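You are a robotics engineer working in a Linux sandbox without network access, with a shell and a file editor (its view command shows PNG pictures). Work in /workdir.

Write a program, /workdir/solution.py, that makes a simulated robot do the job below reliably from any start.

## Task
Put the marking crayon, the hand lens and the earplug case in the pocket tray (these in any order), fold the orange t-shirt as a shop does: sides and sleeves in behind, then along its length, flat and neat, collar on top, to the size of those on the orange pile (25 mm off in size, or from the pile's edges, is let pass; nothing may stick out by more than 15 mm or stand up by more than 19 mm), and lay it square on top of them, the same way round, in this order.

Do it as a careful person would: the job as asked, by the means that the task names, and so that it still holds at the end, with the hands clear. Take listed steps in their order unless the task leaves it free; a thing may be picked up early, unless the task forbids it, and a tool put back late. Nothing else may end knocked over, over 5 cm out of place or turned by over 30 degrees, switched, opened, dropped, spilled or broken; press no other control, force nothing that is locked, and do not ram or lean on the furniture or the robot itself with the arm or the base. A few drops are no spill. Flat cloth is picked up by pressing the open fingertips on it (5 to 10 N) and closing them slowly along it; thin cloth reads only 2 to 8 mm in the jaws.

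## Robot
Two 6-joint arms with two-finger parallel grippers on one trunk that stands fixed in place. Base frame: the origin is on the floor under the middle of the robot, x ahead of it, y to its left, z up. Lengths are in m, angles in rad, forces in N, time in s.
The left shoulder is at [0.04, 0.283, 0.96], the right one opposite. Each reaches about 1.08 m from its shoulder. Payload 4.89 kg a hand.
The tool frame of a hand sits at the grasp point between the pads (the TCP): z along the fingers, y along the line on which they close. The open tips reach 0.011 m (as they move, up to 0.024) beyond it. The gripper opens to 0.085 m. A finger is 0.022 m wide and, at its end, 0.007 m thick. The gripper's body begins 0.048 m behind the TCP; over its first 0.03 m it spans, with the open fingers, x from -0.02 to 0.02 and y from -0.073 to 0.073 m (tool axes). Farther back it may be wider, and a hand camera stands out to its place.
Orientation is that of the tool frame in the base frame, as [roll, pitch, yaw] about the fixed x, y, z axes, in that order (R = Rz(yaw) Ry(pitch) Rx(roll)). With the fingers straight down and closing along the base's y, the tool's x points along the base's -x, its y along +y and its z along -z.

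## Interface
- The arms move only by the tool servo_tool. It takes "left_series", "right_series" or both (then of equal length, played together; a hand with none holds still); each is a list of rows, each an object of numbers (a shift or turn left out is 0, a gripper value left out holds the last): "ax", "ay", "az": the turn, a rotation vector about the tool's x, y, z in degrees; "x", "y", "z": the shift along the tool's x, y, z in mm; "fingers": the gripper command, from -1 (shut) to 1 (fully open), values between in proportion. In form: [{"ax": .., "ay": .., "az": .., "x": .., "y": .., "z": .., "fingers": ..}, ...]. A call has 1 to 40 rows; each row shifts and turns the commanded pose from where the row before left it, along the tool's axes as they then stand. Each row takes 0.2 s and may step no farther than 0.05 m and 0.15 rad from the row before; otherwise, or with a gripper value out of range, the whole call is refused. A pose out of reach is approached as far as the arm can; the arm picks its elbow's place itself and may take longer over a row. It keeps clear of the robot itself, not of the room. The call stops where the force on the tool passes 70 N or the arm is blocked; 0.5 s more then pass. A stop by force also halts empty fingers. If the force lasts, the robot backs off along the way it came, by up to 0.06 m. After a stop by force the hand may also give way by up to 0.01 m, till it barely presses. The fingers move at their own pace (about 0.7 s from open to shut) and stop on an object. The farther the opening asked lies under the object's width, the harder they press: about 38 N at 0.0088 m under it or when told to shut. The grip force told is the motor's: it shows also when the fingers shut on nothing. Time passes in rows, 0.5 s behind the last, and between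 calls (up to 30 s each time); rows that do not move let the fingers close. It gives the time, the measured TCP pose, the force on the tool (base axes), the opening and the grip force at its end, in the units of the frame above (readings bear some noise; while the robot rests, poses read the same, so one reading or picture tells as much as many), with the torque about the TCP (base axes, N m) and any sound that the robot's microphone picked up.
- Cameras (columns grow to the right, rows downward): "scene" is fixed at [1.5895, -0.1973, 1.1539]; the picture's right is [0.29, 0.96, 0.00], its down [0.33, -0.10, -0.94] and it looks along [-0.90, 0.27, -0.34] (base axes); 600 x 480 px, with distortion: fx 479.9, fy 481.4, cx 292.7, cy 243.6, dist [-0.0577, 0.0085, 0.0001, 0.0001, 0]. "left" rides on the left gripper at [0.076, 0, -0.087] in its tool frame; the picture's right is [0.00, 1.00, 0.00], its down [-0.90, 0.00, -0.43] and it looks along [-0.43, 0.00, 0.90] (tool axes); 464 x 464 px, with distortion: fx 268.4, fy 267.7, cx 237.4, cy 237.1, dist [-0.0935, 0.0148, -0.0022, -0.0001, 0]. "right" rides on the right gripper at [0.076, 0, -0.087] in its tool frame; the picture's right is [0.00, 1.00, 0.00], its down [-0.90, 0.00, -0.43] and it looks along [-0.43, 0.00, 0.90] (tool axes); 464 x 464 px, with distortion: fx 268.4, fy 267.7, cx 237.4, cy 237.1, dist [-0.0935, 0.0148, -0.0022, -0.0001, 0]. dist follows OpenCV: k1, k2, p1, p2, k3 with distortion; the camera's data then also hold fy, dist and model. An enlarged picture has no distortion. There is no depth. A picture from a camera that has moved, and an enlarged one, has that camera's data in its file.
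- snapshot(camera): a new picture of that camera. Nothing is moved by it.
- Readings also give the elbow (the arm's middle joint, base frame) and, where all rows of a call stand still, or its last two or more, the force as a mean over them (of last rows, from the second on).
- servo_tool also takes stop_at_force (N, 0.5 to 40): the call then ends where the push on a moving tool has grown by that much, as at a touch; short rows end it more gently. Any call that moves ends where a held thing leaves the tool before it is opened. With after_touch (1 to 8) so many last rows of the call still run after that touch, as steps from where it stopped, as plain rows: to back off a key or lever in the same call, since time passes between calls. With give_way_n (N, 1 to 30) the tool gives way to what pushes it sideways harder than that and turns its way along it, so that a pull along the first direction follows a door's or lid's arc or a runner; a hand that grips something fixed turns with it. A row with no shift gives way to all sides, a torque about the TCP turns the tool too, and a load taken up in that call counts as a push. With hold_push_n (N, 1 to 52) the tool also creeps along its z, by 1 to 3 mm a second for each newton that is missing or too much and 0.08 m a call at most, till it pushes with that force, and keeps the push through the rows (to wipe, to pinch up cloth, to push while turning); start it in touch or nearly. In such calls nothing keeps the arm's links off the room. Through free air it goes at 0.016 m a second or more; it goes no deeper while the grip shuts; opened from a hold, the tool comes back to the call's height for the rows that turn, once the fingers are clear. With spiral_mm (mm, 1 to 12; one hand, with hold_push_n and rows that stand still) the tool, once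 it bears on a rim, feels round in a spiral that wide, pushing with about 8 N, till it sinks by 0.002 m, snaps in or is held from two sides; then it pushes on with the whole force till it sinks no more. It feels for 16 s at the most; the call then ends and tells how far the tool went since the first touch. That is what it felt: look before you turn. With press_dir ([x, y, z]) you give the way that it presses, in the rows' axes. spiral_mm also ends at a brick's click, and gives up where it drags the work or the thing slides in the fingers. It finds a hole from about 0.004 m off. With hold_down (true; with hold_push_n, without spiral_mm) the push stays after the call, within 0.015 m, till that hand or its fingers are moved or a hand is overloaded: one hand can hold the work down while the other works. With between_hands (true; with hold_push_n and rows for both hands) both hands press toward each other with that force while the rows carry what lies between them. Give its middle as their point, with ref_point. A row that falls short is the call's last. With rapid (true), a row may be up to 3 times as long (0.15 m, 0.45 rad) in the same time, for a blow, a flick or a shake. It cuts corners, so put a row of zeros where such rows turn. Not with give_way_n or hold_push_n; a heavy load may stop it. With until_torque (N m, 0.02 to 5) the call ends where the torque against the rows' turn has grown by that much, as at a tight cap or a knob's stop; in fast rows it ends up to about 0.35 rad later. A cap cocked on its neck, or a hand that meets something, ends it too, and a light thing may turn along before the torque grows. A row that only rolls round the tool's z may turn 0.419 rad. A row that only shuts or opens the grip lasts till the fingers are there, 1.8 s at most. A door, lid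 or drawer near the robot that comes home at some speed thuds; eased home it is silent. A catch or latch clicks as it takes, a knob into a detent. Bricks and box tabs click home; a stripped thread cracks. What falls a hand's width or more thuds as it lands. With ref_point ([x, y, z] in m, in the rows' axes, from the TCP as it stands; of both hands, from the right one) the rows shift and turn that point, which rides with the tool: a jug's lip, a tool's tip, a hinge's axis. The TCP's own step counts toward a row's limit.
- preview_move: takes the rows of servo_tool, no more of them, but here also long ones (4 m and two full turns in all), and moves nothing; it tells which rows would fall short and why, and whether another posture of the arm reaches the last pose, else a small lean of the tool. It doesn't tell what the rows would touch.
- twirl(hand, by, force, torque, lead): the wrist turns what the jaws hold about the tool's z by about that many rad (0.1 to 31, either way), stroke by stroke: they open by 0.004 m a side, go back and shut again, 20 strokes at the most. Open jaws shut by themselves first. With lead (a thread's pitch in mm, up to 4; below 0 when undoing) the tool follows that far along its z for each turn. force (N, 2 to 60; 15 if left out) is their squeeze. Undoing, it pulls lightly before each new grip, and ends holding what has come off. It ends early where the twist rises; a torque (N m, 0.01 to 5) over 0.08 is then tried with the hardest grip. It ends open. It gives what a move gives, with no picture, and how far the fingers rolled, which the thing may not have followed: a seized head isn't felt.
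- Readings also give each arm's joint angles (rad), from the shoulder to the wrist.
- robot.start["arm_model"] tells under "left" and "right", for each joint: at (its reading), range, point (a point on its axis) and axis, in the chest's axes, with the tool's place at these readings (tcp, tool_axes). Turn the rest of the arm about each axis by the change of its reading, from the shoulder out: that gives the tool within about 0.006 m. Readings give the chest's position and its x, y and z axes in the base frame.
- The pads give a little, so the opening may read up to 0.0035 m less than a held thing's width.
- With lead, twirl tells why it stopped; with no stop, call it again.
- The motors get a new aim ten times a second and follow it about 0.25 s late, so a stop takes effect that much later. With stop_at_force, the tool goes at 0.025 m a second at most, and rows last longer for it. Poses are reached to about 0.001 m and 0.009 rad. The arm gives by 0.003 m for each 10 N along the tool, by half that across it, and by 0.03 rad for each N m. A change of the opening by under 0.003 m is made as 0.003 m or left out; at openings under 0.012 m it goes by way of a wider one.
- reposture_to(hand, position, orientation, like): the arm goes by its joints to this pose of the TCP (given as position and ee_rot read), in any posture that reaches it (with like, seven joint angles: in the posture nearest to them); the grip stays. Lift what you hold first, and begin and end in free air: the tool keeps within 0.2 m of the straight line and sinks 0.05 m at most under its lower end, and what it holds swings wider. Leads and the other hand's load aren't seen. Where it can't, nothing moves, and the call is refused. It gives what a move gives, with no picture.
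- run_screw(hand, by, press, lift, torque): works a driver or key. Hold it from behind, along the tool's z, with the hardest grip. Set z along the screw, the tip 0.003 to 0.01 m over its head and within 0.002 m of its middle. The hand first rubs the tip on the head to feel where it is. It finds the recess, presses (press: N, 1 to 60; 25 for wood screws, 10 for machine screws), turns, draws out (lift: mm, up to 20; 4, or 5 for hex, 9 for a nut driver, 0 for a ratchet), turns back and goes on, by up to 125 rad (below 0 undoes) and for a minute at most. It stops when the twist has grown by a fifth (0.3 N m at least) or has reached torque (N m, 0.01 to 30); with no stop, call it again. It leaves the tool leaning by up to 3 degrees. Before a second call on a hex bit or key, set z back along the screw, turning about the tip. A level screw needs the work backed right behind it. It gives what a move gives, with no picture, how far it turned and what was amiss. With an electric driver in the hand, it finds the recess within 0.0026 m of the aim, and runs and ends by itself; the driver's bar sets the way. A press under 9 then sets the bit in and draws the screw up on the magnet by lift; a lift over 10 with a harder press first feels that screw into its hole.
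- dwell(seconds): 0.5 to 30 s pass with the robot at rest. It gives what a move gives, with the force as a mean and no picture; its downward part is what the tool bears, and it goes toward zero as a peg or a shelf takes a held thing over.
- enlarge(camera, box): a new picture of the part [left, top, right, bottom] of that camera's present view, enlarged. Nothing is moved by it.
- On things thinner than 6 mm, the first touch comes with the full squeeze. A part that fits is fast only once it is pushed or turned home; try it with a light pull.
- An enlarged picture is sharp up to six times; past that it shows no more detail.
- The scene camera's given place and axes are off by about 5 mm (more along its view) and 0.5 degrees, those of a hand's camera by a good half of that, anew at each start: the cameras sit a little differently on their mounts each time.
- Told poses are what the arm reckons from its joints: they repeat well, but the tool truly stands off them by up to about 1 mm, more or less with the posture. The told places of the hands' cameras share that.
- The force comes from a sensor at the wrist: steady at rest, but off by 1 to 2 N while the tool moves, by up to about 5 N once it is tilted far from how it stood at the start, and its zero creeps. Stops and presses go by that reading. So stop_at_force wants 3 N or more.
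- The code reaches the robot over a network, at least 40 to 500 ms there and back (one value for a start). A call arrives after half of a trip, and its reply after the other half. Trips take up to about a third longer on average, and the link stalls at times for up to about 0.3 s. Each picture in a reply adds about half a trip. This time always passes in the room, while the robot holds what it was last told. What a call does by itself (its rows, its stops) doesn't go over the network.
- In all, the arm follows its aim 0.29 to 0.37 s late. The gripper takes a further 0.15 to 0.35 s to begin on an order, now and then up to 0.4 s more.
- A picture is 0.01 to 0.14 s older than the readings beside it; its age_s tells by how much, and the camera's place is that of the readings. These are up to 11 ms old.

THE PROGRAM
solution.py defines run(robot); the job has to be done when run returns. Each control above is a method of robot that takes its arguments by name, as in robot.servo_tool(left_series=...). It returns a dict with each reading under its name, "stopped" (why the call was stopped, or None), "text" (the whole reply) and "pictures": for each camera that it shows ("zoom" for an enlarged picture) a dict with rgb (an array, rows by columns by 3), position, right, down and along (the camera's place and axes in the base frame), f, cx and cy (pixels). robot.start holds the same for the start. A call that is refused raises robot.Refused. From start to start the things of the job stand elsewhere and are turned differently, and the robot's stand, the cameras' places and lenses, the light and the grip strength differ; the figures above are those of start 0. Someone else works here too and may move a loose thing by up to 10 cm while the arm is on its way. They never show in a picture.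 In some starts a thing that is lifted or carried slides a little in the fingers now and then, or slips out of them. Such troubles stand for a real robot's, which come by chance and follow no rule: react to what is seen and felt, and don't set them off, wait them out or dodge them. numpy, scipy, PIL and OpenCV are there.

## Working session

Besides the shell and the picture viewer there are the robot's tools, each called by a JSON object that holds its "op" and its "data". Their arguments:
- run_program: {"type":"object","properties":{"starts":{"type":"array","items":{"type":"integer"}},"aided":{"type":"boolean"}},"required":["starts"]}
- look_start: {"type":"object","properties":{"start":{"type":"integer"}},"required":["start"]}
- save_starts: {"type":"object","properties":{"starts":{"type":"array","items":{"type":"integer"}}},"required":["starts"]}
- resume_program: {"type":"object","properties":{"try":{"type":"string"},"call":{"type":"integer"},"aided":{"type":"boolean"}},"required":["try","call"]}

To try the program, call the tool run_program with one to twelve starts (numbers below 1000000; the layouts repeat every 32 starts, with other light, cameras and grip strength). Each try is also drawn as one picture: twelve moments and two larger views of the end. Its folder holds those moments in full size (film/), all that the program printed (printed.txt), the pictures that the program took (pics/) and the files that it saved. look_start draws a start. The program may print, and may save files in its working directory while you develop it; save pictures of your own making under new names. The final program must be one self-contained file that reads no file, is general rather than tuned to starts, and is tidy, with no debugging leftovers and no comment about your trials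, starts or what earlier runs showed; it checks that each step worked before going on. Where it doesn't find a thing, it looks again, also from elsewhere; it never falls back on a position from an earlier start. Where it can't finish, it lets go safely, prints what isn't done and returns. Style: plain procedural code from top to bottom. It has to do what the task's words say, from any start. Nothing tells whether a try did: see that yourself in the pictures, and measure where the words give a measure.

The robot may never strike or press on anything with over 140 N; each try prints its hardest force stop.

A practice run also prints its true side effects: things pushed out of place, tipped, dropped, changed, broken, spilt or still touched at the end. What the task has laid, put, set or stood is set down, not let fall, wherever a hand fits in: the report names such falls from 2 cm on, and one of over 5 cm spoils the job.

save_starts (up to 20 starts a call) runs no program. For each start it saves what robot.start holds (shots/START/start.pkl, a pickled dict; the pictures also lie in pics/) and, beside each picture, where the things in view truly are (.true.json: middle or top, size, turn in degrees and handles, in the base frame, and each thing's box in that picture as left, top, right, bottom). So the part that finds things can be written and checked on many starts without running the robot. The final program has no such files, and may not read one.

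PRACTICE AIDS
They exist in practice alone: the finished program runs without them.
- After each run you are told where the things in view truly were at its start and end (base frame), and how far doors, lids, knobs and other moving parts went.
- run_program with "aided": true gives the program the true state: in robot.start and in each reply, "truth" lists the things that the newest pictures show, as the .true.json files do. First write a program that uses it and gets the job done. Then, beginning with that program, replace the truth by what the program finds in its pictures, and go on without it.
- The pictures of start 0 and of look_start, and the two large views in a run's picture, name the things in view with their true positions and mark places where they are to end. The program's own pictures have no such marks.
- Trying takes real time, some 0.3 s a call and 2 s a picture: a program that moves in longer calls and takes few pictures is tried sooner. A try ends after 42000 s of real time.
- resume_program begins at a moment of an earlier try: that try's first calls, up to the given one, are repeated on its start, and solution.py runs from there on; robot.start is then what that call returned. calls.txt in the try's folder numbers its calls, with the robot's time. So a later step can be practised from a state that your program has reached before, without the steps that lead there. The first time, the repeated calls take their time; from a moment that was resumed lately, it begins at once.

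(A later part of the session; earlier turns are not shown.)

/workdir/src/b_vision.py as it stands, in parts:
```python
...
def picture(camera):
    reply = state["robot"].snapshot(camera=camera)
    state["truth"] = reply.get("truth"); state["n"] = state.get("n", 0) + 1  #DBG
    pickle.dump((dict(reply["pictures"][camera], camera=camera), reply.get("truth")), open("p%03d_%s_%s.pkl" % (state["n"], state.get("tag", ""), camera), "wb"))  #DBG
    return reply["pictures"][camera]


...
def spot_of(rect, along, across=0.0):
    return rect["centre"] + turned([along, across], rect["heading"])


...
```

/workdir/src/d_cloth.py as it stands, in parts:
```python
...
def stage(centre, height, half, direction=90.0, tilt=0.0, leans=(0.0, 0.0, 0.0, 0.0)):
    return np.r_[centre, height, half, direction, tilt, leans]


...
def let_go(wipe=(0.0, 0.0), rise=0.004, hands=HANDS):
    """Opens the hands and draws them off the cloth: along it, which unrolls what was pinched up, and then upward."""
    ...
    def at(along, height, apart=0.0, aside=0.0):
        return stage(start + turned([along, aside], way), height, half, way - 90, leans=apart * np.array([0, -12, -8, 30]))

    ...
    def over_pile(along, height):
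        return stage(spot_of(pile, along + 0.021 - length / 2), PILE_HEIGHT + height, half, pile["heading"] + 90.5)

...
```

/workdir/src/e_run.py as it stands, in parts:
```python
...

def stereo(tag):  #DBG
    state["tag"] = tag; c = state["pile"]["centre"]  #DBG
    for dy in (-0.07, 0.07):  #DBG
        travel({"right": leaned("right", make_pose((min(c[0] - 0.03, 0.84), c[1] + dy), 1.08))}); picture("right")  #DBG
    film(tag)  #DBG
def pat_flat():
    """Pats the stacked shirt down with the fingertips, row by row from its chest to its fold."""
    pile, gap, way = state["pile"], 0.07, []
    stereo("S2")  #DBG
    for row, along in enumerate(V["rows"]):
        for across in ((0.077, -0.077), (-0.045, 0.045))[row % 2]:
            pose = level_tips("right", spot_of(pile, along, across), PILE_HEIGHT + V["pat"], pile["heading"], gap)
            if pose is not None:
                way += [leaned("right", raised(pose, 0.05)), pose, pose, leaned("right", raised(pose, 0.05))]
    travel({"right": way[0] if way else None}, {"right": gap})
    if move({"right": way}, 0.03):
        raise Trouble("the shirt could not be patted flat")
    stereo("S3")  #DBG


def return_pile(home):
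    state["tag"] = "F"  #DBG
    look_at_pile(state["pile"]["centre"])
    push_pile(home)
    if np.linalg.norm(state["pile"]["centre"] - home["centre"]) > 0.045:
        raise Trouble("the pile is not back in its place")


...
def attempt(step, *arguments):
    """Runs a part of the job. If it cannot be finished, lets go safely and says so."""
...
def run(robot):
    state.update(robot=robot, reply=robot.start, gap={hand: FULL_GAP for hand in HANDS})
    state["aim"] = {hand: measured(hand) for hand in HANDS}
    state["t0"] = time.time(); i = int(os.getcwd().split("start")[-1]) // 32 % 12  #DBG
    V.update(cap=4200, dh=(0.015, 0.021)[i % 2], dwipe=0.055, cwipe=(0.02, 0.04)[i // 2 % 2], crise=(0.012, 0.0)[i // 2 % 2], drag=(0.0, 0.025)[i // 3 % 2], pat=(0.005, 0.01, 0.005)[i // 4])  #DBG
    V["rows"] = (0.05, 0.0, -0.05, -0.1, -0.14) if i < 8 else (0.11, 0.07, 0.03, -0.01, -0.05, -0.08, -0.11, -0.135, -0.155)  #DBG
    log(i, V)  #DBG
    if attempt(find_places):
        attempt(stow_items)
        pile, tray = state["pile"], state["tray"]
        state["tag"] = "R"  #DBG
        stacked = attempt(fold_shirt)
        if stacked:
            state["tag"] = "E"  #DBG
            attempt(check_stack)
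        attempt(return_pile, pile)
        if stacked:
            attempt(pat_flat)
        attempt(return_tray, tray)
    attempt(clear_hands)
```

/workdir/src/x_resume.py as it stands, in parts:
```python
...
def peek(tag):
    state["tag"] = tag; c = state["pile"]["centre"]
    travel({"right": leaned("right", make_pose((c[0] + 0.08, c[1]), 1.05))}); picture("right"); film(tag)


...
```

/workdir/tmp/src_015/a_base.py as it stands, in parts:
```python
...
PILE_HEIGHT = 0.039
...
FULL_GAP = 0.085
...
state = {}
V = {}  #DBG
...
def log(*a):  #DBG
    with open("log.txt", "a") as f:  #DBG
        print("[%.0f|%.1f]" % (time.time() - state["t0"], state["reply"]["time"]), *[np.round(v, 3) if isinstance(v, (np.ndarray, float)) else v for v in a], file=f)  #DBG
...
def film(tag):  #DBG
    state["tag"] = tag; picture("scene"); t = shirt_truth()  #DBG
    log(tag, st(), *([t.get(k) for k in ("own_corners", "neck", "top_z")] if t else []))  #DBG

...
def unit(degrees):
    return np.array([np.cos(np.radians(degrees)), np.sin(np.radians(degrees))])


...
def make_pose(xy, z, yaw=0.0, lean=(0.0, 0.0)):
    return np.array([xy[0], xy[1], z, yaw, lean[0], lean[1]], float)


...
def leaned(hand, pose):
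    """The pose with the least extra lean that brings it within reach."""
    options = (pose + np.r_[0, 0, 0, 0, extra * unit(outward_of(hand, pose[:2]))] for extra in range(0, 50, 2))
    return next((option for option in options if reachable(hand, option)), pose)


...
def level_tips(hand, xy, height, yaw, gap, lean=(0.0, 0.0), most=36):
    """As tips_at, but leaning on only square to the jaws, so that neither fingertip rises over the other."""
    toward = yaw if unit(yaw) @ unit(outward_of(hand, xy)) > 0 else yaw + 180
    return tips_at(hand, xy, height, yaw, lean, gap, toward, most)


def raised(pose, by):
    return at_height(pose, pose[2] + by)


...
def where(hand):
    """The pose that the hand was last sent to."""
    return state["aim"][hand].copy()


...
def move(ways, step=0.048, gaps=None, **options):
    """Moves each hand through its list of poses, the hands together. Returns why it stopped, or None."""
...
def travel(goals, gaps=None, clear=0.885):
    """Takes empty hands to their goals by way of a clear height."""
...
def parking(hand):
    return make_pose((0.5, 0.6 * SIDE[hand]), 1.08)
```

```bash
cd /workdir; sed -n 1,330p src/d_cloth.py
```

```text
# ---------------------------------------------------------------- making room


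def look_over(xy, hand=None):
    """A picture from high over a spot, with the other hand out of the way."""
    hand = hand or ("left" if xy[1] > 0.08 else "right")
    travel({hand: look_down(hand, xy[1], min(xy[0] - 0.13, 0.8)), OTHER[hand]: parking(OTHER[hand])},
           {hand: FULL_GAP for hand in HANDS})
    return picture(hand)


def tray_side():
    return corners_of(state["tray"])[:, 1].min()


def pile_side():
    return corners_of(state["pile"])[:, 1].max()


def look_at_tray(expected):
    for shift in OTHER_VIEWS:
        tray = find_tray(look_over(expected + np.multiply(shift, 0.5), "left"))
        log("tray", tray)  #DBG
        if tray:
            state["tray"] = tray
            return
    raise Trouble("the tray cannot be made out")


def look_at_pile(expected, beside=None):
    for shift in OTHER_VIEWS:
        pile = find_pile(look_over(expected + np.multiply(shift, 0.5), "right"), expected, beside)
        log("pile", pile)  #DBG
        if pile:
            state["pile"] = pile
            return
    raise Trouble("the pile cannot be made out")


def slide_tray(goal):
    """Slides the tray sideways toward a spot by its left wall: drawn from inside to the left, pushed from outside to the right."""
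    for _ in range(3):
        tray = state["tray"]
        way = unit(tray["heading"] + 90)
        distance = (goal - tray["centre"]) @ way
        if abs(distance) < 0.015:
            return
        beyond, slack, yaw, gap = (-0.024, 0.01, 0, 0.0) if distance > 0 else (0.036, 0.025, -90, FULL_GAP)
        start, way = tray["centre"] + (tray["width"] / 2 + beyond) * way, np.sign(distance) * way
        spots = start, start + (abs(distance) + slack) * way
        poses = [level_tips("left", spot, 0.013, tray["heading"] + yaw, gap) for spot in spots]
        if any(pose is None for pose in poses):
            return
        travel({"left": leaned("left", raised(poses[0], 0.03))}, {"left": gap})
        if not move({"left": [poses[0]]}, 0.005, stop_at_force=4):
            move({"left": [poses[1], shifted(poses[1], -0.006 * way)]}, 0.012)
        log("tray slid", st())  #DBG
        move({"left": [leaned("left", raised(where("left"), 0.05))]}, 0.025)
        look_at_tray(goal)


def draw_pile(goal, beside=None):
    """Slides the bare pile to a spot, with the open fingertips pressed on its middle."""
    for _ in range(3):
        centre = state["pile"]["centre"]
        distance = np.linalg.norm(goal - centre)
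        if distance < 0.015:
            return
        poses = [level_tips("right", spot, PILE_HEIGHT + 0.008, 0, FULL_GAP) for spot in (centre, goal)]
        if any(pose is None for pose in poses):
            raise Trouble("the pile is out of reach")
        lean = max((pose[4:] for pose in poses), key=np.linalg.norm)
        travel({"left": parking("left")})
        travel({"right": level_tips("right", centre, PILE_HEIGHT + 0.008, 0, FULL_GAP, lean)}, {"right": FULL_GAP})
        play({"right": [where("right")] * 6}, hold_push_n=9)
        move({"right": [shifted(where("right"), (goal - centre) * (1 + 0.005 / distance))]}, 0.02, hold_push_n=9)
        log("drawn", st())  #DBG
        look_at_pile(goal, beside)


def push_pile(home):
    """Pushes the pile back to where it stood, with the open fingertips against its foot."""
    for _ in range(8):
        pile = state["pile"]
        error = turned(home["centre"] - pile["centre"], -home["heading"])
        if error[0] < 0.012 and abs(error[1]) < 0.02:
            return
        sideways = abs(error[1]) >= max(0.02, 0.3 * error[0])
        face = 90 * np.sign(error[1]) if sideways else 0
        local = turned(error, -face)
        local[1] = np.clip(local[1], -0.25 * local[0], 0.25 * local[0])
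        way, depth = home["heading"] + face, state["size"][int(sideways)] / 2
        step = turned(local, way)
        touch = pile["centre"] - turned([depth + 0.008, depth * local[1] / local[0]], way)
        spots = (touch - 0.045 * unit(way), touch + step)
        poses = [tips_at("right", spot, 0.003, way, 8 * unit(way), FULL_GAP, way, 24) for spot in spots]
        log("push", error)  #DBG
        if any(pose is None for pose in poses):
            return
        travel({"right": raised(poses[0], 0.03)}, {"right": FULL_GAP})
        if not move({"right": [poses[0]]}, 0.005, stop_at_force=6):
            move({"right": [poses[1]]}, 0.02)
        log("pushed", st())  #DBG
        move({"right": [shifted(where("right"), -0.04 * unit(way), 0.01)]})
        look_at_pile(pile["centre"] + step)


def make_room():
    """Slides the tray, and if need be the pile, aside, so that the spread shirt fits where both hands reach it."""
    tray, room = state["tray"], SHIRT_LENGTH + 0.01
    hem = np.clip(pile_side() + room, 0.21, 0.36)
    shift = min(hem + 0.06 - tray_side(), state["ends"][1] - 0.075 - tray["centre"][1], 0.16)
    if shift > 0.02:
        way = unit(tray["heading"] + 90)
        slide_tray(tray["centre"] + way * shift / way[1])
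    hem = min(hem, tray_side() - 0.05)
    shift = min(pile_side() + room - hem, state["pile"]["centre"][1] - state["ends"][0] - 0.065)
    log("room", hem, shift, state["ends"])  #DBG
    if shift > 0.015:
        draw_pile(state["pile"]["centre"] - [0, shift])
    state["hem"] = min(max(hem, pile_side() + room - 0.01), tray_side() - 0.035)


# ---------------------------------------------------------------- handling cloth
# Both hands hold the cloth along a line. A stage of that line is [x, y, height of its middle, half its
# length, heading from the right hand to the left, height of the left hand over the middle, extra lean
# of the left hand (2) and of the right (2)].


def stage(centre, height, half, direction=90.0, tilt=0.0, leans=(0.0, 0.0, 0.0, 0.0)):
    return np.r_[centre, height, half, direction, tilt, leans]


def stage_between(left, right):
    """The stage with the fingertips at these two points (x, y, height)."""
    line = np.subtract(left, right)
    middle = np.add(left, right) / 2
    return stage(middle[:2], middle[2], np.linalg.norm(line[:2]) / 2, wrap(heading(line) - 90) + 90, line[2] / 2)


def pinch_pose(hand, spot, yaw, gap, height=0.008, lean=(0.0, 0.0)):
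    """The open fingertips on a spot; the jaws are turned a little where the hand would not reach otherwise."""
    toward = np.sign(wrap(outward_of(hand, spot) - yaw, 180))
    poses = (level_tips(hand, spot, height, yaw + toward * twist, gap, lean) for twist in (0, 12, 24, 36, 48))
    pose = next((pose for pose in poses if pose is not None), None)
    if pose is None:
        raise Trouble("the cloth lies out of reach")
    return pose


def pinch(poses, gaps, press):
    """Presses the open fingertips on the cloth, shuts them along it and lifts it a little."""
    log("pinch", {h: np.round(p, 3).tolist() for h, p in poses.items()})  #DBG
    shut = {hand: 0.0 for hand in poses}
    travel({hand: leaned(hand, raised(pose, 0.05)) for hand, pose in poses.items()}, gaps)
    move({hand: [pose] for hand, pose in poses.items()}, 0.025)
    if press:
        play({hand: [where(hand)] * 4 for hand in poses}, hold_push_n=press)
    log("down", st())  #DBG
    if max(gaps.values()) > 0.06:
        play({hand: [where(hand)] * 2 for hand in poses}, shut, hold_push_n=press)
    else:
        set_gaps(shut)
    log("shut", st())  #DBG
    play({hand: [raised(where(hand), rise) for rise in (0.008, 0.02)] for hand in poses})
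    log("held", st())  #DBG
    weak = [hand for hand in poses if reading(hand, "grip_force") < 8]
    if weak:
        play({hand: [raised(where(hand), rise) for rise in (0.001, 0.002, 0.003, 0.004)] for hand in weak},
             {hand: [0.0034, 0.0034, 0.0, 0.0] for hand in weak})
        log("again", st())  #DBG
    if not all(grips_something(hand) for hand in poses):
        raise Trouble("the cloth was not caught")


def take_line(spots, yaws, gaps, heights=(0.008, 0.008), leans=((0, 0), (0, 0)), press=9):
    """Pinches up the cloth at two spots (left, right) and returns that hold."""
    poses = {hand: pinch_pose(hand, *rest) for hand, *rest in zip(HANDS, spots, yaws, gaps, heights, leans)}
    pinch(poses, dict(zip(HANDS, gaps)), press)
    at = stage_between(*[np.r_[spot, where(hand)[2] - poses[hand][2] + height] for hand, spot, height in zip(HANDS, spots, heights)])
    return dict(stage=at, twist=[poses[hand][3] - at[4] for hand in HANDS], lean=[turned(poses[hand][4:], -at[4]) for hand in HANDS])


def hold_poses(hold, at):
    poses = {}
    for i, hand in enumerate(HANDS):
        xy = at[:2] + SIDE[hand] * at[3] * unit(at[4])
        lean = turned(hold["lean"][i], at[4]) + at[6 + 2 * i:8 + 2 * i]
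        poses[hand] = tips_at(hand, xy, at[2] + SIDE[hand] * at[5], hold["twist"][i] + at[4], lean)
    return poses


def can_hold(hold, at):
    return all(pose is not None for pose in hold_poses(hold, at).values())


def carry(hold, stages, step=0.042):
    """Takes the held line through the stages."""
    way, before = [], hold["stage"]
    for goal in stages:
        count = max(1, int(np.ceil(max(np.linalg.norm((goal - before)[:3]) / step, abs(goal[4] - before[4]) / 6))))
        way += [before + (goal - before) * (i + 1) / count for i in range(count)]
        before = goal
    poses = [hold_poses(hold, at) for at in way]
    if any(pose is None for pair in poses for pose in pair.values()):
        log("UNREACHABLE", np.array(stages))  #DBG
        raise Trouble("the cloth would have to be carried out of reach")
    stopped = move({hand: [pair[hand] for pair in poses] for hand in HANDS}, 0.0495)
    if stopped or not all(grips_something(hand) for hand in HANDS):
        raise Trouble("the cloth slipped or the hands were stopped")
    hold["stage"] = way[-1]


def pull_taut(hold):
    """Moves the hands apart, in ever smaller steps, until the cloth between them draws."""
    for _ in range(10):
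        at = hold["stage"].copy()
        pull = (reading("right", "wrist_force") - reading("left", "wrist_force"))[:2] @ unit(at[4]) / 2
        log("taut", at[3] * 2, pull)  #DBG
        if pull > 1.2 or 2 * at[3] > SHIRT_LENGTH - 0.06:
            return
        at[3] += np.clip((0.31 - at[3]) / 3, 0.006, 0.018)
        carry(hold, [at])


def let_go(wipe=(0.0, 0.0), rise=0.004, hands=HANDS):
    """Opens the hands and draws them off the cloth: along it, which unrolls what was pinched up, and then upward."""
    play({hand: [raised(where(hand), up) for up in (0.0005, 0.001, 0.0015, 0.002)] for hand in hands},
         {hand: 0.03 for hand in hands})
    ways = {}
    for hand in hands:
        options = [leaned(hand, shifted(where(hand), np.multiply(wipe, share), rise)) for share in (1, 0.8, 0.6, 0.4, 0)]
        end = next((pose for pose in options if reachable(hand, pose)), options[-1])
        ways[hand] = [end, leaned(hand, raised(end, 0.05))]
    move(ways, 0.03)


def trail(hand):
    """Lifts the cloth that one hand holds high over the table and lays it out toward that hand's side."""
    start, x, y = where(hand), state["edge"] + 0.24, state["hem"] - SHIRT_LENGTH / 2
    path = ((start[:2], 0.58), ((x, y - 0.12 * SIDE[hand]), 0.58), ((x, y + 0.2 * SIDE[hand]), 0.14), ((x, y + 0.28 * SIDE[hand]), 0.07))
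    move({hand: [leaned(hand, make_pose(xy, TABLE + height, start[3])) for xy, height in path]})


def lay_down():
    """After a mishap, lowers whatever the hands still hold onto the table and lets go of it."""
    holding = [hand for hand in HANDS if grips_something(hand)]
    for hand in HANDS:
        if hand not in holding:
            move({hand: [leaned(hand, raised(where(hand), 0.06))]}, gaps={hand: FULL_GAP})
            travel({hand: parking(hand)})
    if not holding:
        return
    middle = np.mean([where(hand) for hand in holding], 0)
    if middle[2] > TABLE + 0.13 and len(holding) == 1 and "hem" in state:
        trail(holding[0])
    elif middle[2] > TABLE + 0.13 or middle[0] < state["edge"]:
        step = np.array([state["edge"] + 0.32 - middle[0], 0.0])
        for share, z in ((0.6, max(middle[2], TABLE + 0.1)), (0.4, TABLE + 0.085)):
            move({hand: [leaned(hand, at_height(shifted(where(hand), share * step), z))] for hand in holding})
    move({hand: [leaned(hand, at_height(where(hand), TABLE + 0.036))] for hand in holding}, 0.005, stop_at_force=6)
    let_go(hands=holding)


def draw_over_edge(hold):
    """Stretches the hanging shirt, lowers it before the table and draws it flat over the table's edge."""
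    pull_taut(hold)
    film(state["tag"] + "hang")  #DBG
    edge, left = state["edge"], state["hem"] - 0.018
    half = min(hold["stage"][3], (left - pile_side() - 0.035) / 2)
    y, far = left - half, min(edge + 0.49, 1.075)
    while not can_hold(hold, stage((far + 0.035, y), 0.008, half)) and far > edge + 0.3:
        far -= 0.005
    carry(hold, [stage((edge - 0.12, y), 0.1, half), stage((edge + 0.02, y), 0.05, half),
                 stage((edge + 0.27, y), 0.025, half), stage((far, y), 0.008, half)], 0.048)
    log("laid", where("left"), where("right"))  #DBG
    let_go((0.02, 0.0))


def turn_over(spots, way):
    """Hangs the shirt from two spots along its length, so that what lies nearer falls behind, and lays its other face up."""
    hold = take_line(spots, (way - 180, way), (0.05, 0.05))
    x, half, edge = hold["stage"][0], hold["stage"][3], state["edge"]
    y = state["hem"] - 0.018 - half
    carry(hold, [stage((x + 0.05, y), 0.15, half), stage((x + 0.05, y), 0.42, half), stage((edge - 0.12, y), 0.48, half + 0.008)], 0.048)
    draw_over_edge(hold)


# ---------------------------------------------------------------- measuring the shirt
# The shirt lies along y, its hem to the left and its collar to the right.


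def look_at_shirt(y, height=0.006):
    for shift in OTHER_VIEWS:
        shirt = find_shirt([look_over(np.add([0.82, y], shift))], height)
        film(state["tag"])  #DBG
        if shirt:
            return shirt
    raise Trouble("the shirt cannot be found")


def near_side(points):
    """The side of the body that is nearest to the robot: the heading of its normal and its offset."""
    hem = points[:, 1].max()
    return edge_line(points, 180, 0.05 - hem, 0.37 - hem)


def first_fold_line(shirt):
    """The near fold line of a shirt that lies face up: along its length, at a set distance from the print."""
    points, ink = shirt["points"], shirt["ink"]
    low, high = -ink[:, 0].max(), -ink[:, 0].min()
    ways = near_side(points)[0] - 90, edge_line(ink, 90, low + 0.015, high - 0.01)[0], edge_line(points, 90, low, high + 0.1)[0]
    way = np.median(ways)
    log("ways", np.array(ways))  #DBG
    return way + 90, np.percentile(ink @ unit(way + 90), 99.5) + (state["size"][1] - PRINT_WIDTH) / 2


def lies_face_up(shirt):
    """Whether the shirt lies spread with its print up, its near side straight and its near shoulder not tucked under."""
    if shirt["ink"] is None or shirt["area"] < 0.2:
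        return False
    normal, offset = first_fold_line(shirt)
    ends = ends_of(shirt["points"], normal, offset, 0.0)
    along, across = turned(shirt["points"], 90 - normal).T
    ink = turned(shirt["ink"], 90 - normal)
    flaps = [across[np.abs(along.max() - back - along) < 0.02].max() - offset for back in (0.1, 0.2, 0.3)]
    tuck = PRINT_TO_SHOULDER - np.percentile(ink[:, 0], 99) + ends[1] @ unit(normal - 90)
    log("face up?", shirt["area"], normal, np.array(flaps), "tuck", tuck, "ink", np.ptp(ink[:, 1]), np.array(ends))  #DBG
```

```bash
cd /workdir; sed -n 330,600p src/d_cloth.py
```

```text
    log("face up?", shirt["area"], normal, np.array(flaps), "tuck", tuck, "ink", np.ptp(ink[:, 1]), np.array(ends))  #DBG
    return (abs(normal - 180) < 22 and 0.05 < min(flaps) and max(flaps) < 0.15 and tuck < 0.03
            and np.ptp(ink[:, 1]) > 0.65 * PRINT_WIDTH and min(end[0] for end in ends) > state["edge"] + 0.03)


def open_side(shirt):
    """The far fold (heading of its normal, offset), the body's widths from it, and the points of the open sleeve."""
    points = shirt["points"]
    top, hem = points[:, 1].min(), points[:, 1].max()
    way, far = edge_line(points, 0, top + 0.08, hem - 0.04)
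    depth = far - points @ unit(way)
    widths = np.array([depth[np.abs(hem - back - points[:, 1]) < 0.02].max(initial=0) for back in (0.05, 0.15, 0.25, 0.33)])
    return way, far, widths, points[(depth > widths.max() + 0.012) & (points[:, 1] < top + 0.3)]


def has_one_side_in(shirt):
    widths, sleeve = open_side(shirt)[2:]
    log("one side?", shirt["ink"] is None, widths, len(sleeve))  #DBG
    return shirt["ink"] is None and 0.34 < widths.min() and widths.max() < 0.425 and np.ptp(widths) < 0.04 and len(sleeve) > 400


def strip_of(shirt):
    """The shirt with its sides in, as a rectangle from collar to hem, and how far its sides stray from that."""
    points = shirt["points"]
    low, high = points[:, 1].min() + 0.07, points[:, 1].max() - 0.03
    near, far = edge_line(points, 180, -high, -low), edge_line(points, 0, low, high)
    way = (near[0] - 180 + far[0]) / 2 + 90
    along, across = turned(points, -way).T
    slices = [across[np.abs(along - place) < 0.01] for place in np.arange(along.min() + 0.05, along.max() - 0.02, 0.02)]
    sides = np.array([(part.min(), part.max()) for part in slices if len(part)])
    typical = np.median(sides, 0)
    off_middle = np.abs(across - typical.mean())
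    ends = along[off_middle < 0.095].min(), along[off_middle < 0.035].max()
    strip = dict(centre=turned([np.mean(ends), typical.mean()], way), heading=way, length=ends[1] - ends[0],
                 width=typical[1] - typical[0], stray=np.abs(sides - typical).max(), points=points)
    log("strip", {k: np.round(v, 3).tolist() for k, v in strip.items() if k != "points"}, np.round((sides - typical) * 1000).astype(int).T.tolist())  #DBG
    return strip


def is_folded(shirt, shortest, longest):
    strip = strip_of(shirt)
    return shortest < strip["length"] < longest and abs(strip["width"] - state["size"][1]) < 0.04 and strip["stray"] < 0.03


def progress_of(shirt, last):
    """How many steps of the fold the shirt shows: one more than before, as many as before, or none."""
    tests = {1: lies_face_up, 2: has_one_side_in,
             3: lambda seen: is_folded(seen, 0.63, 0.74), 4: lambda seen: is_folded(seen, 0.33, 0.44)}
    for done in (last + 1, last):
        try:
            if done in tests and tests[done](shirt):
                return done
        except Trouble:
            continue
    return 0


# ---------------------------------------------------------------- folding


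def open_heap(points):
    """Lifts the heap by the hem corner at its left end and the shoulder near its right end, and draws it flat."""
    middle, edge = points.mean(0), state["edge"]
    axis = heading(np.linalg.svd(points - middle, full_matrices=False)[2][0]) % 180
    local = turned(points - middle, -axis)
    along, reach = local[:, 0].min() + 0.105, local @ unit(-35)
    corner = local[reach > reach.max() - 0.025].mean(0)
    shoulder = along, local[np.abs(local[:, 0] - along) < 0.006, 1].max() - 0.05
    height = max(0.016 - 0.006 * state["heap_tries"], 0.004)
    state["heap_tries"] += 1
    hold = take_line(middle + turned([corner, shoulder], axis), (axis - 180, axis - 90), (0.03, 0.04), (0.003, height), press=0)
    state["heap_tries"] = None
    hold["twist"] = [-180.0, -90.0]
    lifted, half, y = hold["stage"] + 0.13 * np.eye(10)[2], hold["stage"][3] + 0.025, state["hem"] - SHIRT_LENGTH / 2
    carry(hold, [lifted, stage((edge + 0.04, y), 0.5, half - 0.005), stage((edge - 0.13, y), 0.46, half)], 0.048)
    draw_over_edge(hold)


def draw_out(points):
    """Lifts a shirt that lies short by its right end and lays it out at full length."""
    spot = points[points[:, 1] < points[:, 1].min() + 0.012]
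    spot = spot[np.argmin(np.abs(spot[:, 0] - max(np.median(spot[:, 0]), state["edge"] + 0.03)))] + [0, 0.008]
    travel({"left": parking("left")})
    pinch({"right": pinch_pose("right", spot, 0, 0.045)}, {"right": 0.045}, 9)
    trail("right")
    lay_down()


def spread(shirt):
    """One step toward a shirt that lies flat and face up. Each time it is turned over, its far side hangs out."""
    points = shirt["points"]
    if state["heap_tries"] is not None and shirt["area"] < 0.14:
        return open_heap(points)
    if np.ptp(points[:, 1]) < 0.48:
        return draw_out(points)
    normal, offset = near_side(points)
    if abs(normal - 180) < 22:
        for inset in np.arange(0.025, 0.16, 0.01):
            spots = ends_of(points, normal, offset - inset, 0.018)
            if min(spots[0][0], spots[1][0]) > state["edge"] + 0.03 and spots[0][1] - spots[1][1] > 0.44:
                return turn_over(spots, normal - 90)
    points = points[points[:, 0] > state["edge"] + 0.012]
    return turn_over([points[np.argmax(points @ unit(way))] - 0.025 * unit(way) for way in (135, 245)], 90)


def fold_first_side(shirt):
    """Turns the shirt face down about its near fold line, which leaves that side folded in."""
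    normal, offset = first_fold_line(shirt)
    turn_over(ends_of(shirt["points"], normal, offset, 0.018), normal - 90)


def fold_second_side(shirt):
    """Takes the open side by its hem corner and its cuff, draws the shirt to the table's edge and folds that side over."""
    edge, gap = state["edge"], 0.036
    way, far, widths, sleeve = open_side(shirt)
    corner = ends_of(shirt["points"], way, far - widths[0] + 0.015, 0.02)[1]
    upper, lower = [sleeve[np.argmax(sleeve @ unit(way + angle))] for angle in (195, 100)]
    cuff = upper + 0.15 * (lower - upper) + 0.024 * unit(heading(lower - upper) - 90)
    if cuff[0] < edge + 0.028:
        cuff = ends_of(sleeve, 0, edge + 0.028, 0.026)[0]
    local = turned([corner, cuff], -way)
    radii = far - (state["size"][1] + np.array([-0.012, 0.002])) - local[:, 0] - gap / 2
    spare = max(shirt["points"][:, 1].min() - pile_side() - 0.012, 0)
    ys = local[:, 1] - local[0, 1] + corner[1] - np.clip(corner[1] - 0.38, 0, spare)
    log("second", way, far, upper, lower, radii)  #DBG
    hold = take_line((corner, cuff), (way - 90, way + 90), (gap, gap))

    def arc(angle):
        c, s = unit(angle)
        return stage_between(*[(edge + 0.017 - radius * c, y, 0.016 + 0.75 * radius * s) for radius, y in zip(radii, ys)])

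    carry(hold, [arc(0)], 0.025)
    carry(hold, [arc(angle) for angle in range(12, 181, 12)])
    film("Claid")  #DBG
    let_go((V["cwipe"], 0.0), V["crise"])


def find_collar_end(start, way, expected):
    """Where the strip's collar end and its middle now lie, along and across a line through start."""
    view = top_view([picture("right")], 0.01)
    along, across = np.moveaxis(turned(view["xy"] - start, -way), -1, 0)
    part = coloured(view, "orange") & (np.abs(along - expected) < 0.14) & (np.abs(across) < 0.2)
    found = blobs(view, opened(view, part & ~hidden_by(view, state["pile"], PILE_HEIGHT, 0.01), 0.006), 0.002)
    if not found:
        raise Trouble("the collar cannot be made out")
    collar = along[found[0] & (np.abs(across) < 0.095)].min(initial=expected + 0.14)
    sides = across[found[0] & (np.abs(along - collar - 0.065) < 0.012)]
    log("collar", expected, collar, sides.min(), sides.max(), start)  #DBG
    whole = len(sides) and abs(np.ptp(sides) - state["size"][1]) < 0.03
    return collar, (sides.min() + sides.max()) / 2 if whole else 0.0


def fold_length(shirt):
    """Takes the hem, draws the strip to where both hands reach its collar, and folds the hem over onto the shoulders."""
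    strip = strip_of(shirt)
    length, way, gap, inset = state["size"][0] + 0.02, strip["heading"], 0.055, 0.018
    along, across = turned(strip["points"] - strip["centre"], -way).T
    sides = across[np.abs(strip["length"] / 2 - 0.05 - along) < 0.015]
    spots = [spot_of(strip, strip["length"] / 2 - inset, place) for place in (sides.min() + 0.026, sides.max() - 0.026)]
    hold = take_line(spots, (way - 90, way - 90), (gap, gap), leans=((0, 0), 30 * unit(way - 90)), press=10)
    start, half = hold["stage"][:2], hold["stage"][3]
    state["strip_length"] = strip["length"]

    def at(along, height, apart=0.0, aside=0.0):
        return stage(start + turned([along, aside], way), height, half, way - 90, leans=apart * np.array([0, -12, -8, 30]))

    free = strip["length"] - inset - gap / 2 - length
    collar, lift = min(tray_side() - 0.035 - length, -0.12) - start[1], 0.22 - start[1]
    carry(hold, [at(-0.04, 0.14, 0.6), at(lift, strip["length"] + 0.05 - lift + collar, 1)], 0.035)
    film("Dlift")  #DBG
    carry(hold, [at(collar + length - 0.03, free, 1), at(collar + 0.19, 0.17)], 0.035)
    state["tag"] = "Dlook"  #DBG
    collar, middle = find_collar_end(start, way, collar)
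    end, aside = collar + length - free + 0.02, middle + 0.005
    carry(hold, [at(end + 0.04, 0.075, 0, aside), at(end, V["dh"], 0, aside)], 0.03)
    film("Dlaid")  #DBG
    let_go(-V["dwipe"] * unit(way), 0.0)


def bring_pile(packet):
    """Slides the pile beside the folded shirt, where both hands reach over it."""
    look_at_pile(state["pile"]["centre"], packet)
    pile = state["pile"]
    y = packet["points"][:, 1].min() - 0.04 - (pile_side() - pile["centre"][1])
    for x in np.arange(min(state["edge"] + 0.2, pile["centre"][0]), state["edge"] + 0.09, -0.01):
        corner = np.array([x, y]) + turned([pile["length"] / 2 - 0.03, pile["width"] / 2 - 0.026], pile["heading"])
        if tips_at("left", corner, PILE_HEIGHT + 0.01, pile["heading"] - 90, 30 * unit(pile["heading"] - 90), most=4) is not None:
            break
    draw_pile(np.array([x, y]), packet)


def stack(shirt):
    """Takes the folded shirt by shoulders and hem, turns it in the air, and lays it face up on the pile."""
    packet = strip_of(shirt)
    bring_pile(packet)
    state["tag"] = "P"  #DBG
    packet = strip_of(look_at_shirt(packet["centre"][1], 0.012))
    way, length, pile = packet["heading"], packet["length"], state["pile"]
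    depth = np.clip(2 * length - state["strip_length"] + 0.044, 0.108, 0.14)
    hang, half, tip = length - depth, packet["width"] / 2 - 0.028, 5 * unit(way)
    spots = [spot_of(packet, depth - (FULL_GAP + length) / 2, side * half) for side in (1, -1)]
    hold = take_line(spots, (way - 90, way - 90), (FULL_GAP, FULL_GAP), leans=(tip + 30 * unit(way - 90), tip), press=10)
    start = hold["stage"][:2]

    def over_table(along, height):
        return stage(start + along * unit(way), height, half, way + 90, leans=(-4, -16, 0, 0))

    def over_pile(along, height):
        return stage(spot_of(pile, along + 0.021 - length / 2), PILE_HEIGHT + height, half, pile["heading"] + 90.5)

    log("hang", hang, length, depth)  #DBG
    carry(hold, [over_table(0.04, 0.14), over_table(0.1, hang + 0.1)], 0.035)
    film("Elift")  #DBG
    carry(hold, [over_pile(-0.025 - V["drag"], hang + 0.06)], 0.03)
    film("Ehang")  #DBG
    carry(hold, [over_pile(-0.02 - V["drag"], hang - 0.025), over_pile(hang - 0.09 - V["drag"], 0.11),
                 over_pile(hang - 0.03 - V["drag"], 0.05), over_pile(hang - 0.003, 0.018)], 0.028)
    film("Elaid")  #DBG
    let_go(0.1 * unit(pile["heading"]))
    state["pile_height"] = PILE_HEIGHT + 0.015


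def fold_shirt():
    """Works through the steps of the fold. After each, the shirt as it then lies decides what comes next."""
    make_room()
    steps, done = (spread, fold_first_side, fold_second_side, fold_length, stack), -1
    y, state["heap_tries"] = (pile_side() + tray_side()) / 2, 0
    for _ in range(16):
        state["tag"] = "HABCDD"[done + 1]; state["tag"] += "r" * sum(t == state["tag"] for t in state.setdefault("tags", [])); state["tags"].append(state["tag"][0])  #DBG
        shirt = look_at_shirt(y)
        done = progress_of(shirt, done)
        log("STEP", done, "area", shirt["area"])  #DBG
        if time.time() - state["t0"] > V["cap"] + 900 * done: break  #DBG
        state["tag"] = "ABCDE"[done]  #DBG
        try:
            if done == 0 and state["hem"] - pile_side() < SHIRT_LENGTH - 0.06:
                make_room()
            steps[done](shirt)
            if steps[done] is stack:
                return
        except Trouble as trouble:
            print("Trying again:", trouble)
            log("TROUBLE", trouble, st()); film("T%d" % state["n"])  #DBG
            lay_down()
        y = 0.06 if done >= 3 else state["hem"] - SHIRT_LENGTH / 2
    raise Trouble("the shirt could not be folded")
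```

```bash
cd /workdir; python3 - <<'EOF'
import re
p='src/d_cloth.py'; s=open(p).read()
s=s.replace('''    let_go((V["cwipe"], 0.0), V["crise"])''','''    let_go((0.03, 0.0), 0.006)''')
s=s.replace('''at(end, V["dh"], 0, aside)]''','''at(end, 0.018, 0, aside)]''')
s=s.replace('''let_go(-V["dwipe"] * unit(way), 0.0)''','''let_go(-0.055 * unit(way), 0.0)''')
s=s.replace('''        return stage(spot_of(pile, along + 0.021 - length / 2), PILE_HEIGHT''','''        return stage(spot_of(pile, along + 0.021 - length / 2, 0.005), PILE_HEIGHT''')
s=s.replace('''over_pile(-0.025 - V["drag"], hang + 0.06)''','''over_pile(-0.05, hang + 0.06)''')
s=s.replace('''[over_pile(-0.02 - V["drag"], hang - 0.025), over_pile(hang - 0.09 - V["drag"], 0.11),
                 over_pile(hang - 0.03 - V["drag"], 0.05), over_pile(hang - 0.003, 0.018)]''','''[over_pile(-0.045, hang - 0.025), over_pile(hang - 0.115, 0.11),
                 over_pile(hang - 0.055, 0.05), over_pile(hang - 0.003, 0.018)]''')
s=s.replace('''let_go(0.1 * unit(pile["heading"]))''','''let_go(V["ewipe"] * unit(pile["heading"]))''')
open(p,'w').write(s)

p='src/e_run.py'; s=open(p).read()
old=s[s.index('def pat_flat():'):s.index('def return_pile(home):')]
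new='''def touch_shirt(spots, height, step):
    """Brings the open fingertips down on the stacked shirt, takes them through these spots of the pile and lifts them."""
    pile, gap = state["pile"], 0.07
    poses = [level_tips("right", spot_of(pile, *spot), PILE_HEIGHT + height, pile["heading"], gap) for spot in spots]
    if any(pose is None for pose in poses):
        return
    above = [leaned("right", raised(pose, 0.045)) for pose in poses]
    if np.linalg.norm(where("right")[:3] - above[0][:3]) > 0.2:
        travel({"right": above[0]}, {"right": gap})
    if move({"right": [above[0], *poses, above[-1]]}, step, {"right": gap}):
        move({"right": [leaned("right", raised(where("right"), 0.045))]})


def smooth_collar():
    """Strokes from the chest toward the collar, just clear of flat cloth, which lays down whatever is turned back."""
    travel({"left": parking("left")}, {"left": FULL_GAP})
    for height in (0.035, 0.029):
        peek("S0%d" % (height * 1000))  #DBG
        for across in (0.075, -0.075):
            touch_shirt([(0.055, across), (0.2, across)], height, 0.02)


def pat_flat():
    """Pats the stacked shirt down with the fingertips, row by row from its chest to its fold."""
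    stereo("S2")  #DBG
    for row, along in enumerate((0.05, 0.0, -0.05, -0.1, -0.14)):
        for across in ((0.077, -0.077), (-0.045, 0.045))[row % 2]:
            touch_shirt([(along, across)] * 2, 0.01, 0.03)
    stereo("S3")  #DBG


'''
s=s.replace(old,new)
s=s.replace('''def stereo(tag):  #DBG''','''def peek(tag):  #DBG
    state["tag"] = tag; c = state["pile"]["centre"]  #DBG
    travel({"right": leaned("right", make_pose((c[0] + 0.08, c[1]), 1.05))}); picture("right"); film(tag)  #DBG
def stereo(tag):  #DBG''')
s=s.replace('''            state["tag"] = "E"  #DBG
            attempt(check_stack)''','''            attempt(smooth_collar)
            state["tag"] = "E"  #DBG
            attempt(check_stack)''')
old=s[s.index('    V.update(cap=4200'):s.index('    log(i, V)')]
s=s.replace(old,'    V.update(cap=5400, ewipe=(0.05, 0.1)[i % 2])  #DBG\n')
open(p,'w').write(s)
EOF
grep -n 'V\[' src/[a-e]_*.py | grep -v _old; cat dev/fake.py | head -150; cat dev/build.py
```

```text
src/d_cloth.py:548:    let_go(V["ewipe"] * unit(pile["heading"]))
src/d_cloth.py:562:        if time.time() - state["t0"] > V["cap"] + 900 * done: break  #DBG
"""offline stand-in: python3 dev/fake.py START...  (runs solution.py in tmp/fake_startN; checks rows, reach, arm clearance)"""
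import sys,os,pickle,numpy as np,cv2,shutil,glob
from scipy.spatial.transform import Rotation as Rot
sys.path.insert(0,'/workdir/dev')
from lib0 import ray
import caps
from heapfit import fit,T
class Refused(Exception): pass
def rect(c,l,w,h):
    a=np.radians(h); R=np.array([[np.cos(a),np.sin(a)],[-np.sin(a),np.cos(a)]])
    return np.array(c)+np.array([[-l,-w],[-l,w],[l,w],[l,-w]])/2@R
HEAP=[(.74,-.255),(.70,-.25),(.63,.02),(.645,.04),(.64,.27),(.775,.27),(.80,.283),(.825,.26),(.82,.22),(.875,.14),(.845,-.08),(.79,-.24)]
OR=(200,95,40)
class Fake:
    Refused=Refused
    def __init__(s,n):
        st=s.start=pickle.load(open(f'/workdir/shots/{n}/start.pkl','rb')); s.t=0; s.n=n; s.calls=0; s.worst=(9,); s.bad=[]; s.low={}
        s.p={h:np.array(st[h+'_position'],float) for h in('left','right')}
        s.R={h:Rot.from_euler('xyz',st[h+'_ee_rot']).as_matrix() for h in s.p}; s.g={h:.085 for h in s.p}; s.held={}
        t=T(n); s.heap=fit(n)[0](HEAP); s.edge=.63 if n in(4,6,17,18,28) else .58; c=t['orange t-shirt']['centre']
        q=t.get('pocket tray',dict(top=(.8,.7),yaw=-90)); s.tray=rect(q['top'][:2],.14,.22,q['yaw'])
        s.e1=q['top'][1]+.2
        s.pile=np.array([{0:.84,6:.96,14:.89}.get(n,c[0]+.06),c[1]-.575]); s.ph=(n*7)%20-10
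        s.items={k:[np.array(t[k]['centre'][:2]),t[k]['yaw']+(0 if k=='earplug case' else 90)] for k in('marking crayon','earplug case','hand lens')}
    def rep(s,**k):
        r=dict(time=s.t,stopped=None,text='',pictures={}); s.calls+=1
        for h in s.p:
            r.update({h+'_position':list(s.p[h]),h+'_ee_rot':list(Rot.from_matrix(s.R[h]).as_euler('xyz')),h+'_wrist_force':[0,-3*caps.SIDE[h],0],h+'_torque':[0,0,0],h+'_finger_gap':max(s.g[h]+(.009 if h in s.held else 0),.005),h+'_grip_force':30})
        r.update(k); return r
    def pose(s,h): return caps.pose_of(s.p[h],s.R[h])
    def servo_tool(s,left_series=None,right_series=None,**o):
        S={h:r for h,r in(('left',left_series),('right',right_series)) if r is not None}; n={len(r) for r in S.values()}
        assert len(n)==1 and 1<=max(n)<=40; k=3 if o.get('rapid') else 1; tag=G['state'].get('tag')
        for i in range(max(n)):
            for h,rows in S.items():
                r=rows[i]; d=np.array([r.get(a,0) for a in'xyz'])/1e3; w=np.radians([r.get('a'+a,0) for a in'xyz'])
                if np.linalg.norm(d)>.05*k or np.linalg.norm(w)>.15*k: raise Refused('row too long %s %s'%(d,w))
                a=s.pose(h); step=s.R[h]@d; s.p[h]=s.p[h]+step; s.R[h]=s.R[h]@Rot.from_rotvec(w).as_matrix(); b=s.pose(h)
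                if not caps.reachable(h,b,-0.004): s.bad.append((tag,h,np.round(b,2).tolist()))
                tip=b[:2]+.02*s.R[h][:2,2]
                if h in s.held: it=s.items[s.held[h]]; it[0]=b[:2]+caps.turned(it[0]-a[:2],b[3]-a[3]); it[1]+=b[3]-a[3]
                elif h=='left' and s.g[h]<.001 and b[2]<.785 and tag in('R','F') and abs(step[2])<.002: s.tray=s.tray+step[:2]*.9
                elif 'hold_push_n' in o and s.g[h]>.08: s.pile+=step[:2]
                elif 'hold_push_n' in o and s.g[h]<.001:
                    for it in s.items.values():
                        if np.linalg.norm(it[0]-tip)<.03: it[0]=it[0]+step[:2]
                elif s.g[h]>.08 and b[2]<.78 and np.abs(caps.turned(tip-s.pile,-s.ph))[0]<.187 and np.abs(caps.turned(tip-s.pile,-s.ph))[1]<.147: s.pile+=step[:2]
                if 'fingers' in r:
                    assert -1<=r['fingers']<=1; g=(r['fingers']+1)/2*.085
                    if g>s.g[h]: s.held.pop(h,0)
                    elif 0<g<s.g[h]-.015 and b[2]<.775 and tag=='I':
                        for k2,it in s.items.items():
                            if np.linalg.norm(it[0]-tip)<.035: s.held[h]=k2
                    s.g[h]=g
            c=caps.clearance(s.pose('left'),s.pose('right'))
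            if c<s.worst[0]: s.worst=(float(round(c,3)),tag)
            if c<.12: s.low[(tag,s.calls)]=min(s.low.get((tag,s.calls),(9,)),(float(round(c,3)),i,max(n),np.round(s.pose('left'),2).tolist(),np.round(s.pose('right'),2).tolist(),caps.clearance(s.pose('left'),s.pose('right'),True)[1:]))
        s.t+=.2*max(n)+.7
        return s.rep(stopped='as much as was asked') if o.get('stop_at_force')==3 else s.rep()
    def dwell(s,seconds): s.t+=seconds; return s.rep()
    def snapshot(s,camera):
        pic=dict(s.start['pictures'][camera]); s.t+=.3
        if camera!='scene':
            p,R=s.p[camera],s.R[camera]; S=G['state']; tag=S.get('tag','I'); e=s.edge
            pic.update(position=p+R@[.076,0,-.087],right=R@[0,1,0],down=R@[-.903,0,-.43],along=R@[-.43,0,.903])
            im=np.full((464,464,3),150,np.uint8)
            def poly(P,z,col):
                P=np.array(P); P=np.concatenate([np.linspace(a,b,12,endpoint=False) for a,b in zip(P,np.roll(P,-1,0))])
                u,v,_,_=G['project'](pic,np.c_[P,np.full(len(P),z)]); cv2.fillPoly(im,[np.round(np.clip(np.c_[u,v],-3000,3000)*8).astype(np.int32)],col,cv2.LINE_AA,3)
            poly(rect((e-.1,p[1]),.2,1.1,0),.74,(175,175,175)); poly(rect((.9,s.e1+.2),.8,.4,0),.74,(110,110,110)); poly(rect((.9,s.e1-1.39-.2),.8,.4,0),.74,(110,110,110)); poly(s.tray,.766,(50,85,170)); poly(rect(s.pile,.363,.283,s.ph),.772,OR)
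            hem=S.get('hem',.3); y=hem-.345; INK=(70,50,120)
            if tag in('I','H','R',''): poly(s.heap,.75,OR)
            elif tag in('A','Bfree'): poly(rect((e+.27,y),.46,.69,1),.746,OR); poly(rect((e+.275,y-.18),.186,.08,1),.746,INK)
            elif tag=='B':
                f=min(e+.49,1.075)+.015; poly(rect((f-.185,y),.37,.69,0),.746,OR); poly([(f-.36,y-.32),(max(f-.5,e),y-.26),(max(f-.43,e),y-.12),(f-.36,y-.14)],.746,OR)
            elif tag=='C': poly(rect((e+.157,y),.28,.69,-1),.746,OR)
            elif tag=='Dlook': poly(rect((e+.157,min(-.03,s.tray[:,1].min()-.33)),.28,.2,-1),.746,OR)
            elif tag in('D','P'): poly(rect((e+.157,min(.07,s.tray[:,1].min()-.23)),.285,.385,-1),.754,OR)
            elif tag=='E': poly(rect(s.pile-.03*caps.unit(s.ph),.08,.186,s.ph),.79,(90,50,130))
            for k,(c,h) in s.items.items():
                if k=='hand lens': poly(rect(c+.007*caps.unit(h),.04,.023,h),.752,(215,215,215)); poly([c-.018*caps.unit(h)+.012*caps.unit(a) for a in range(0,360,30)],.752,(25,25,25))
                else: poly(rect(c,*G['ITEMS'][k],h),.752,(220,190,30) if k[0]=='m' else (30,140,60))
            pic['rgb']=im
        return s.rep(pictures={camera:pic})
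for n in map(int,sys.argv[1:]):
    d=f'/workdir/tmp/fake_start{n}'; shutil.rmtree(d,ignore_errors=True); os.makedirs(d); os.chdir(d)
    G={}; exec(compile(open('/workdir/solution.py').read(),'solution.py','exec'),G)
    r=Fake(n%32); G['run'](r); L=open('log.txt').read()
    print(n,'sim %.0f s, %d calls, clear'%(r.t,r.calls),r.worst,'unreach',len(r.bad),r.bad[:1],'hem %.2f'%G['state'].get('hem',0),'slides',L.count('slide'),'looks',L.count('] items'),[l[:400] for l in L.splitlines() if 'FAIL' in l or 'TROUBLE' in l or 'Error' in l],''.join(l.split('STEP ')[1][0] for l in L.splitlines() if 'STEP' in l))
    if os.environ.get('V'):
        for k,v in r.low.items(): print('   ',k,v)
    for f in glob.glob('*.pkl'): os.remove(f)
import sys,re
final='--final' in sys.argv
fs=[a for a in sys.argv[1:] if not a.startswith('--')]
t=''.join(open('/workdir/src/'+f+'.py').read().rstrip('\n')+'\n' for f in fs)
if final:
    t=''.join(l for l in t.splitlines(True) if '#DBG' not in l)
    t=re.sub(r'\n{4,}','\n\n\n',t)
compile(t,'solution.py','exec')
open('/workdir/solution.py','w').write(t); print(len(t.splitlines()),'lines')
```

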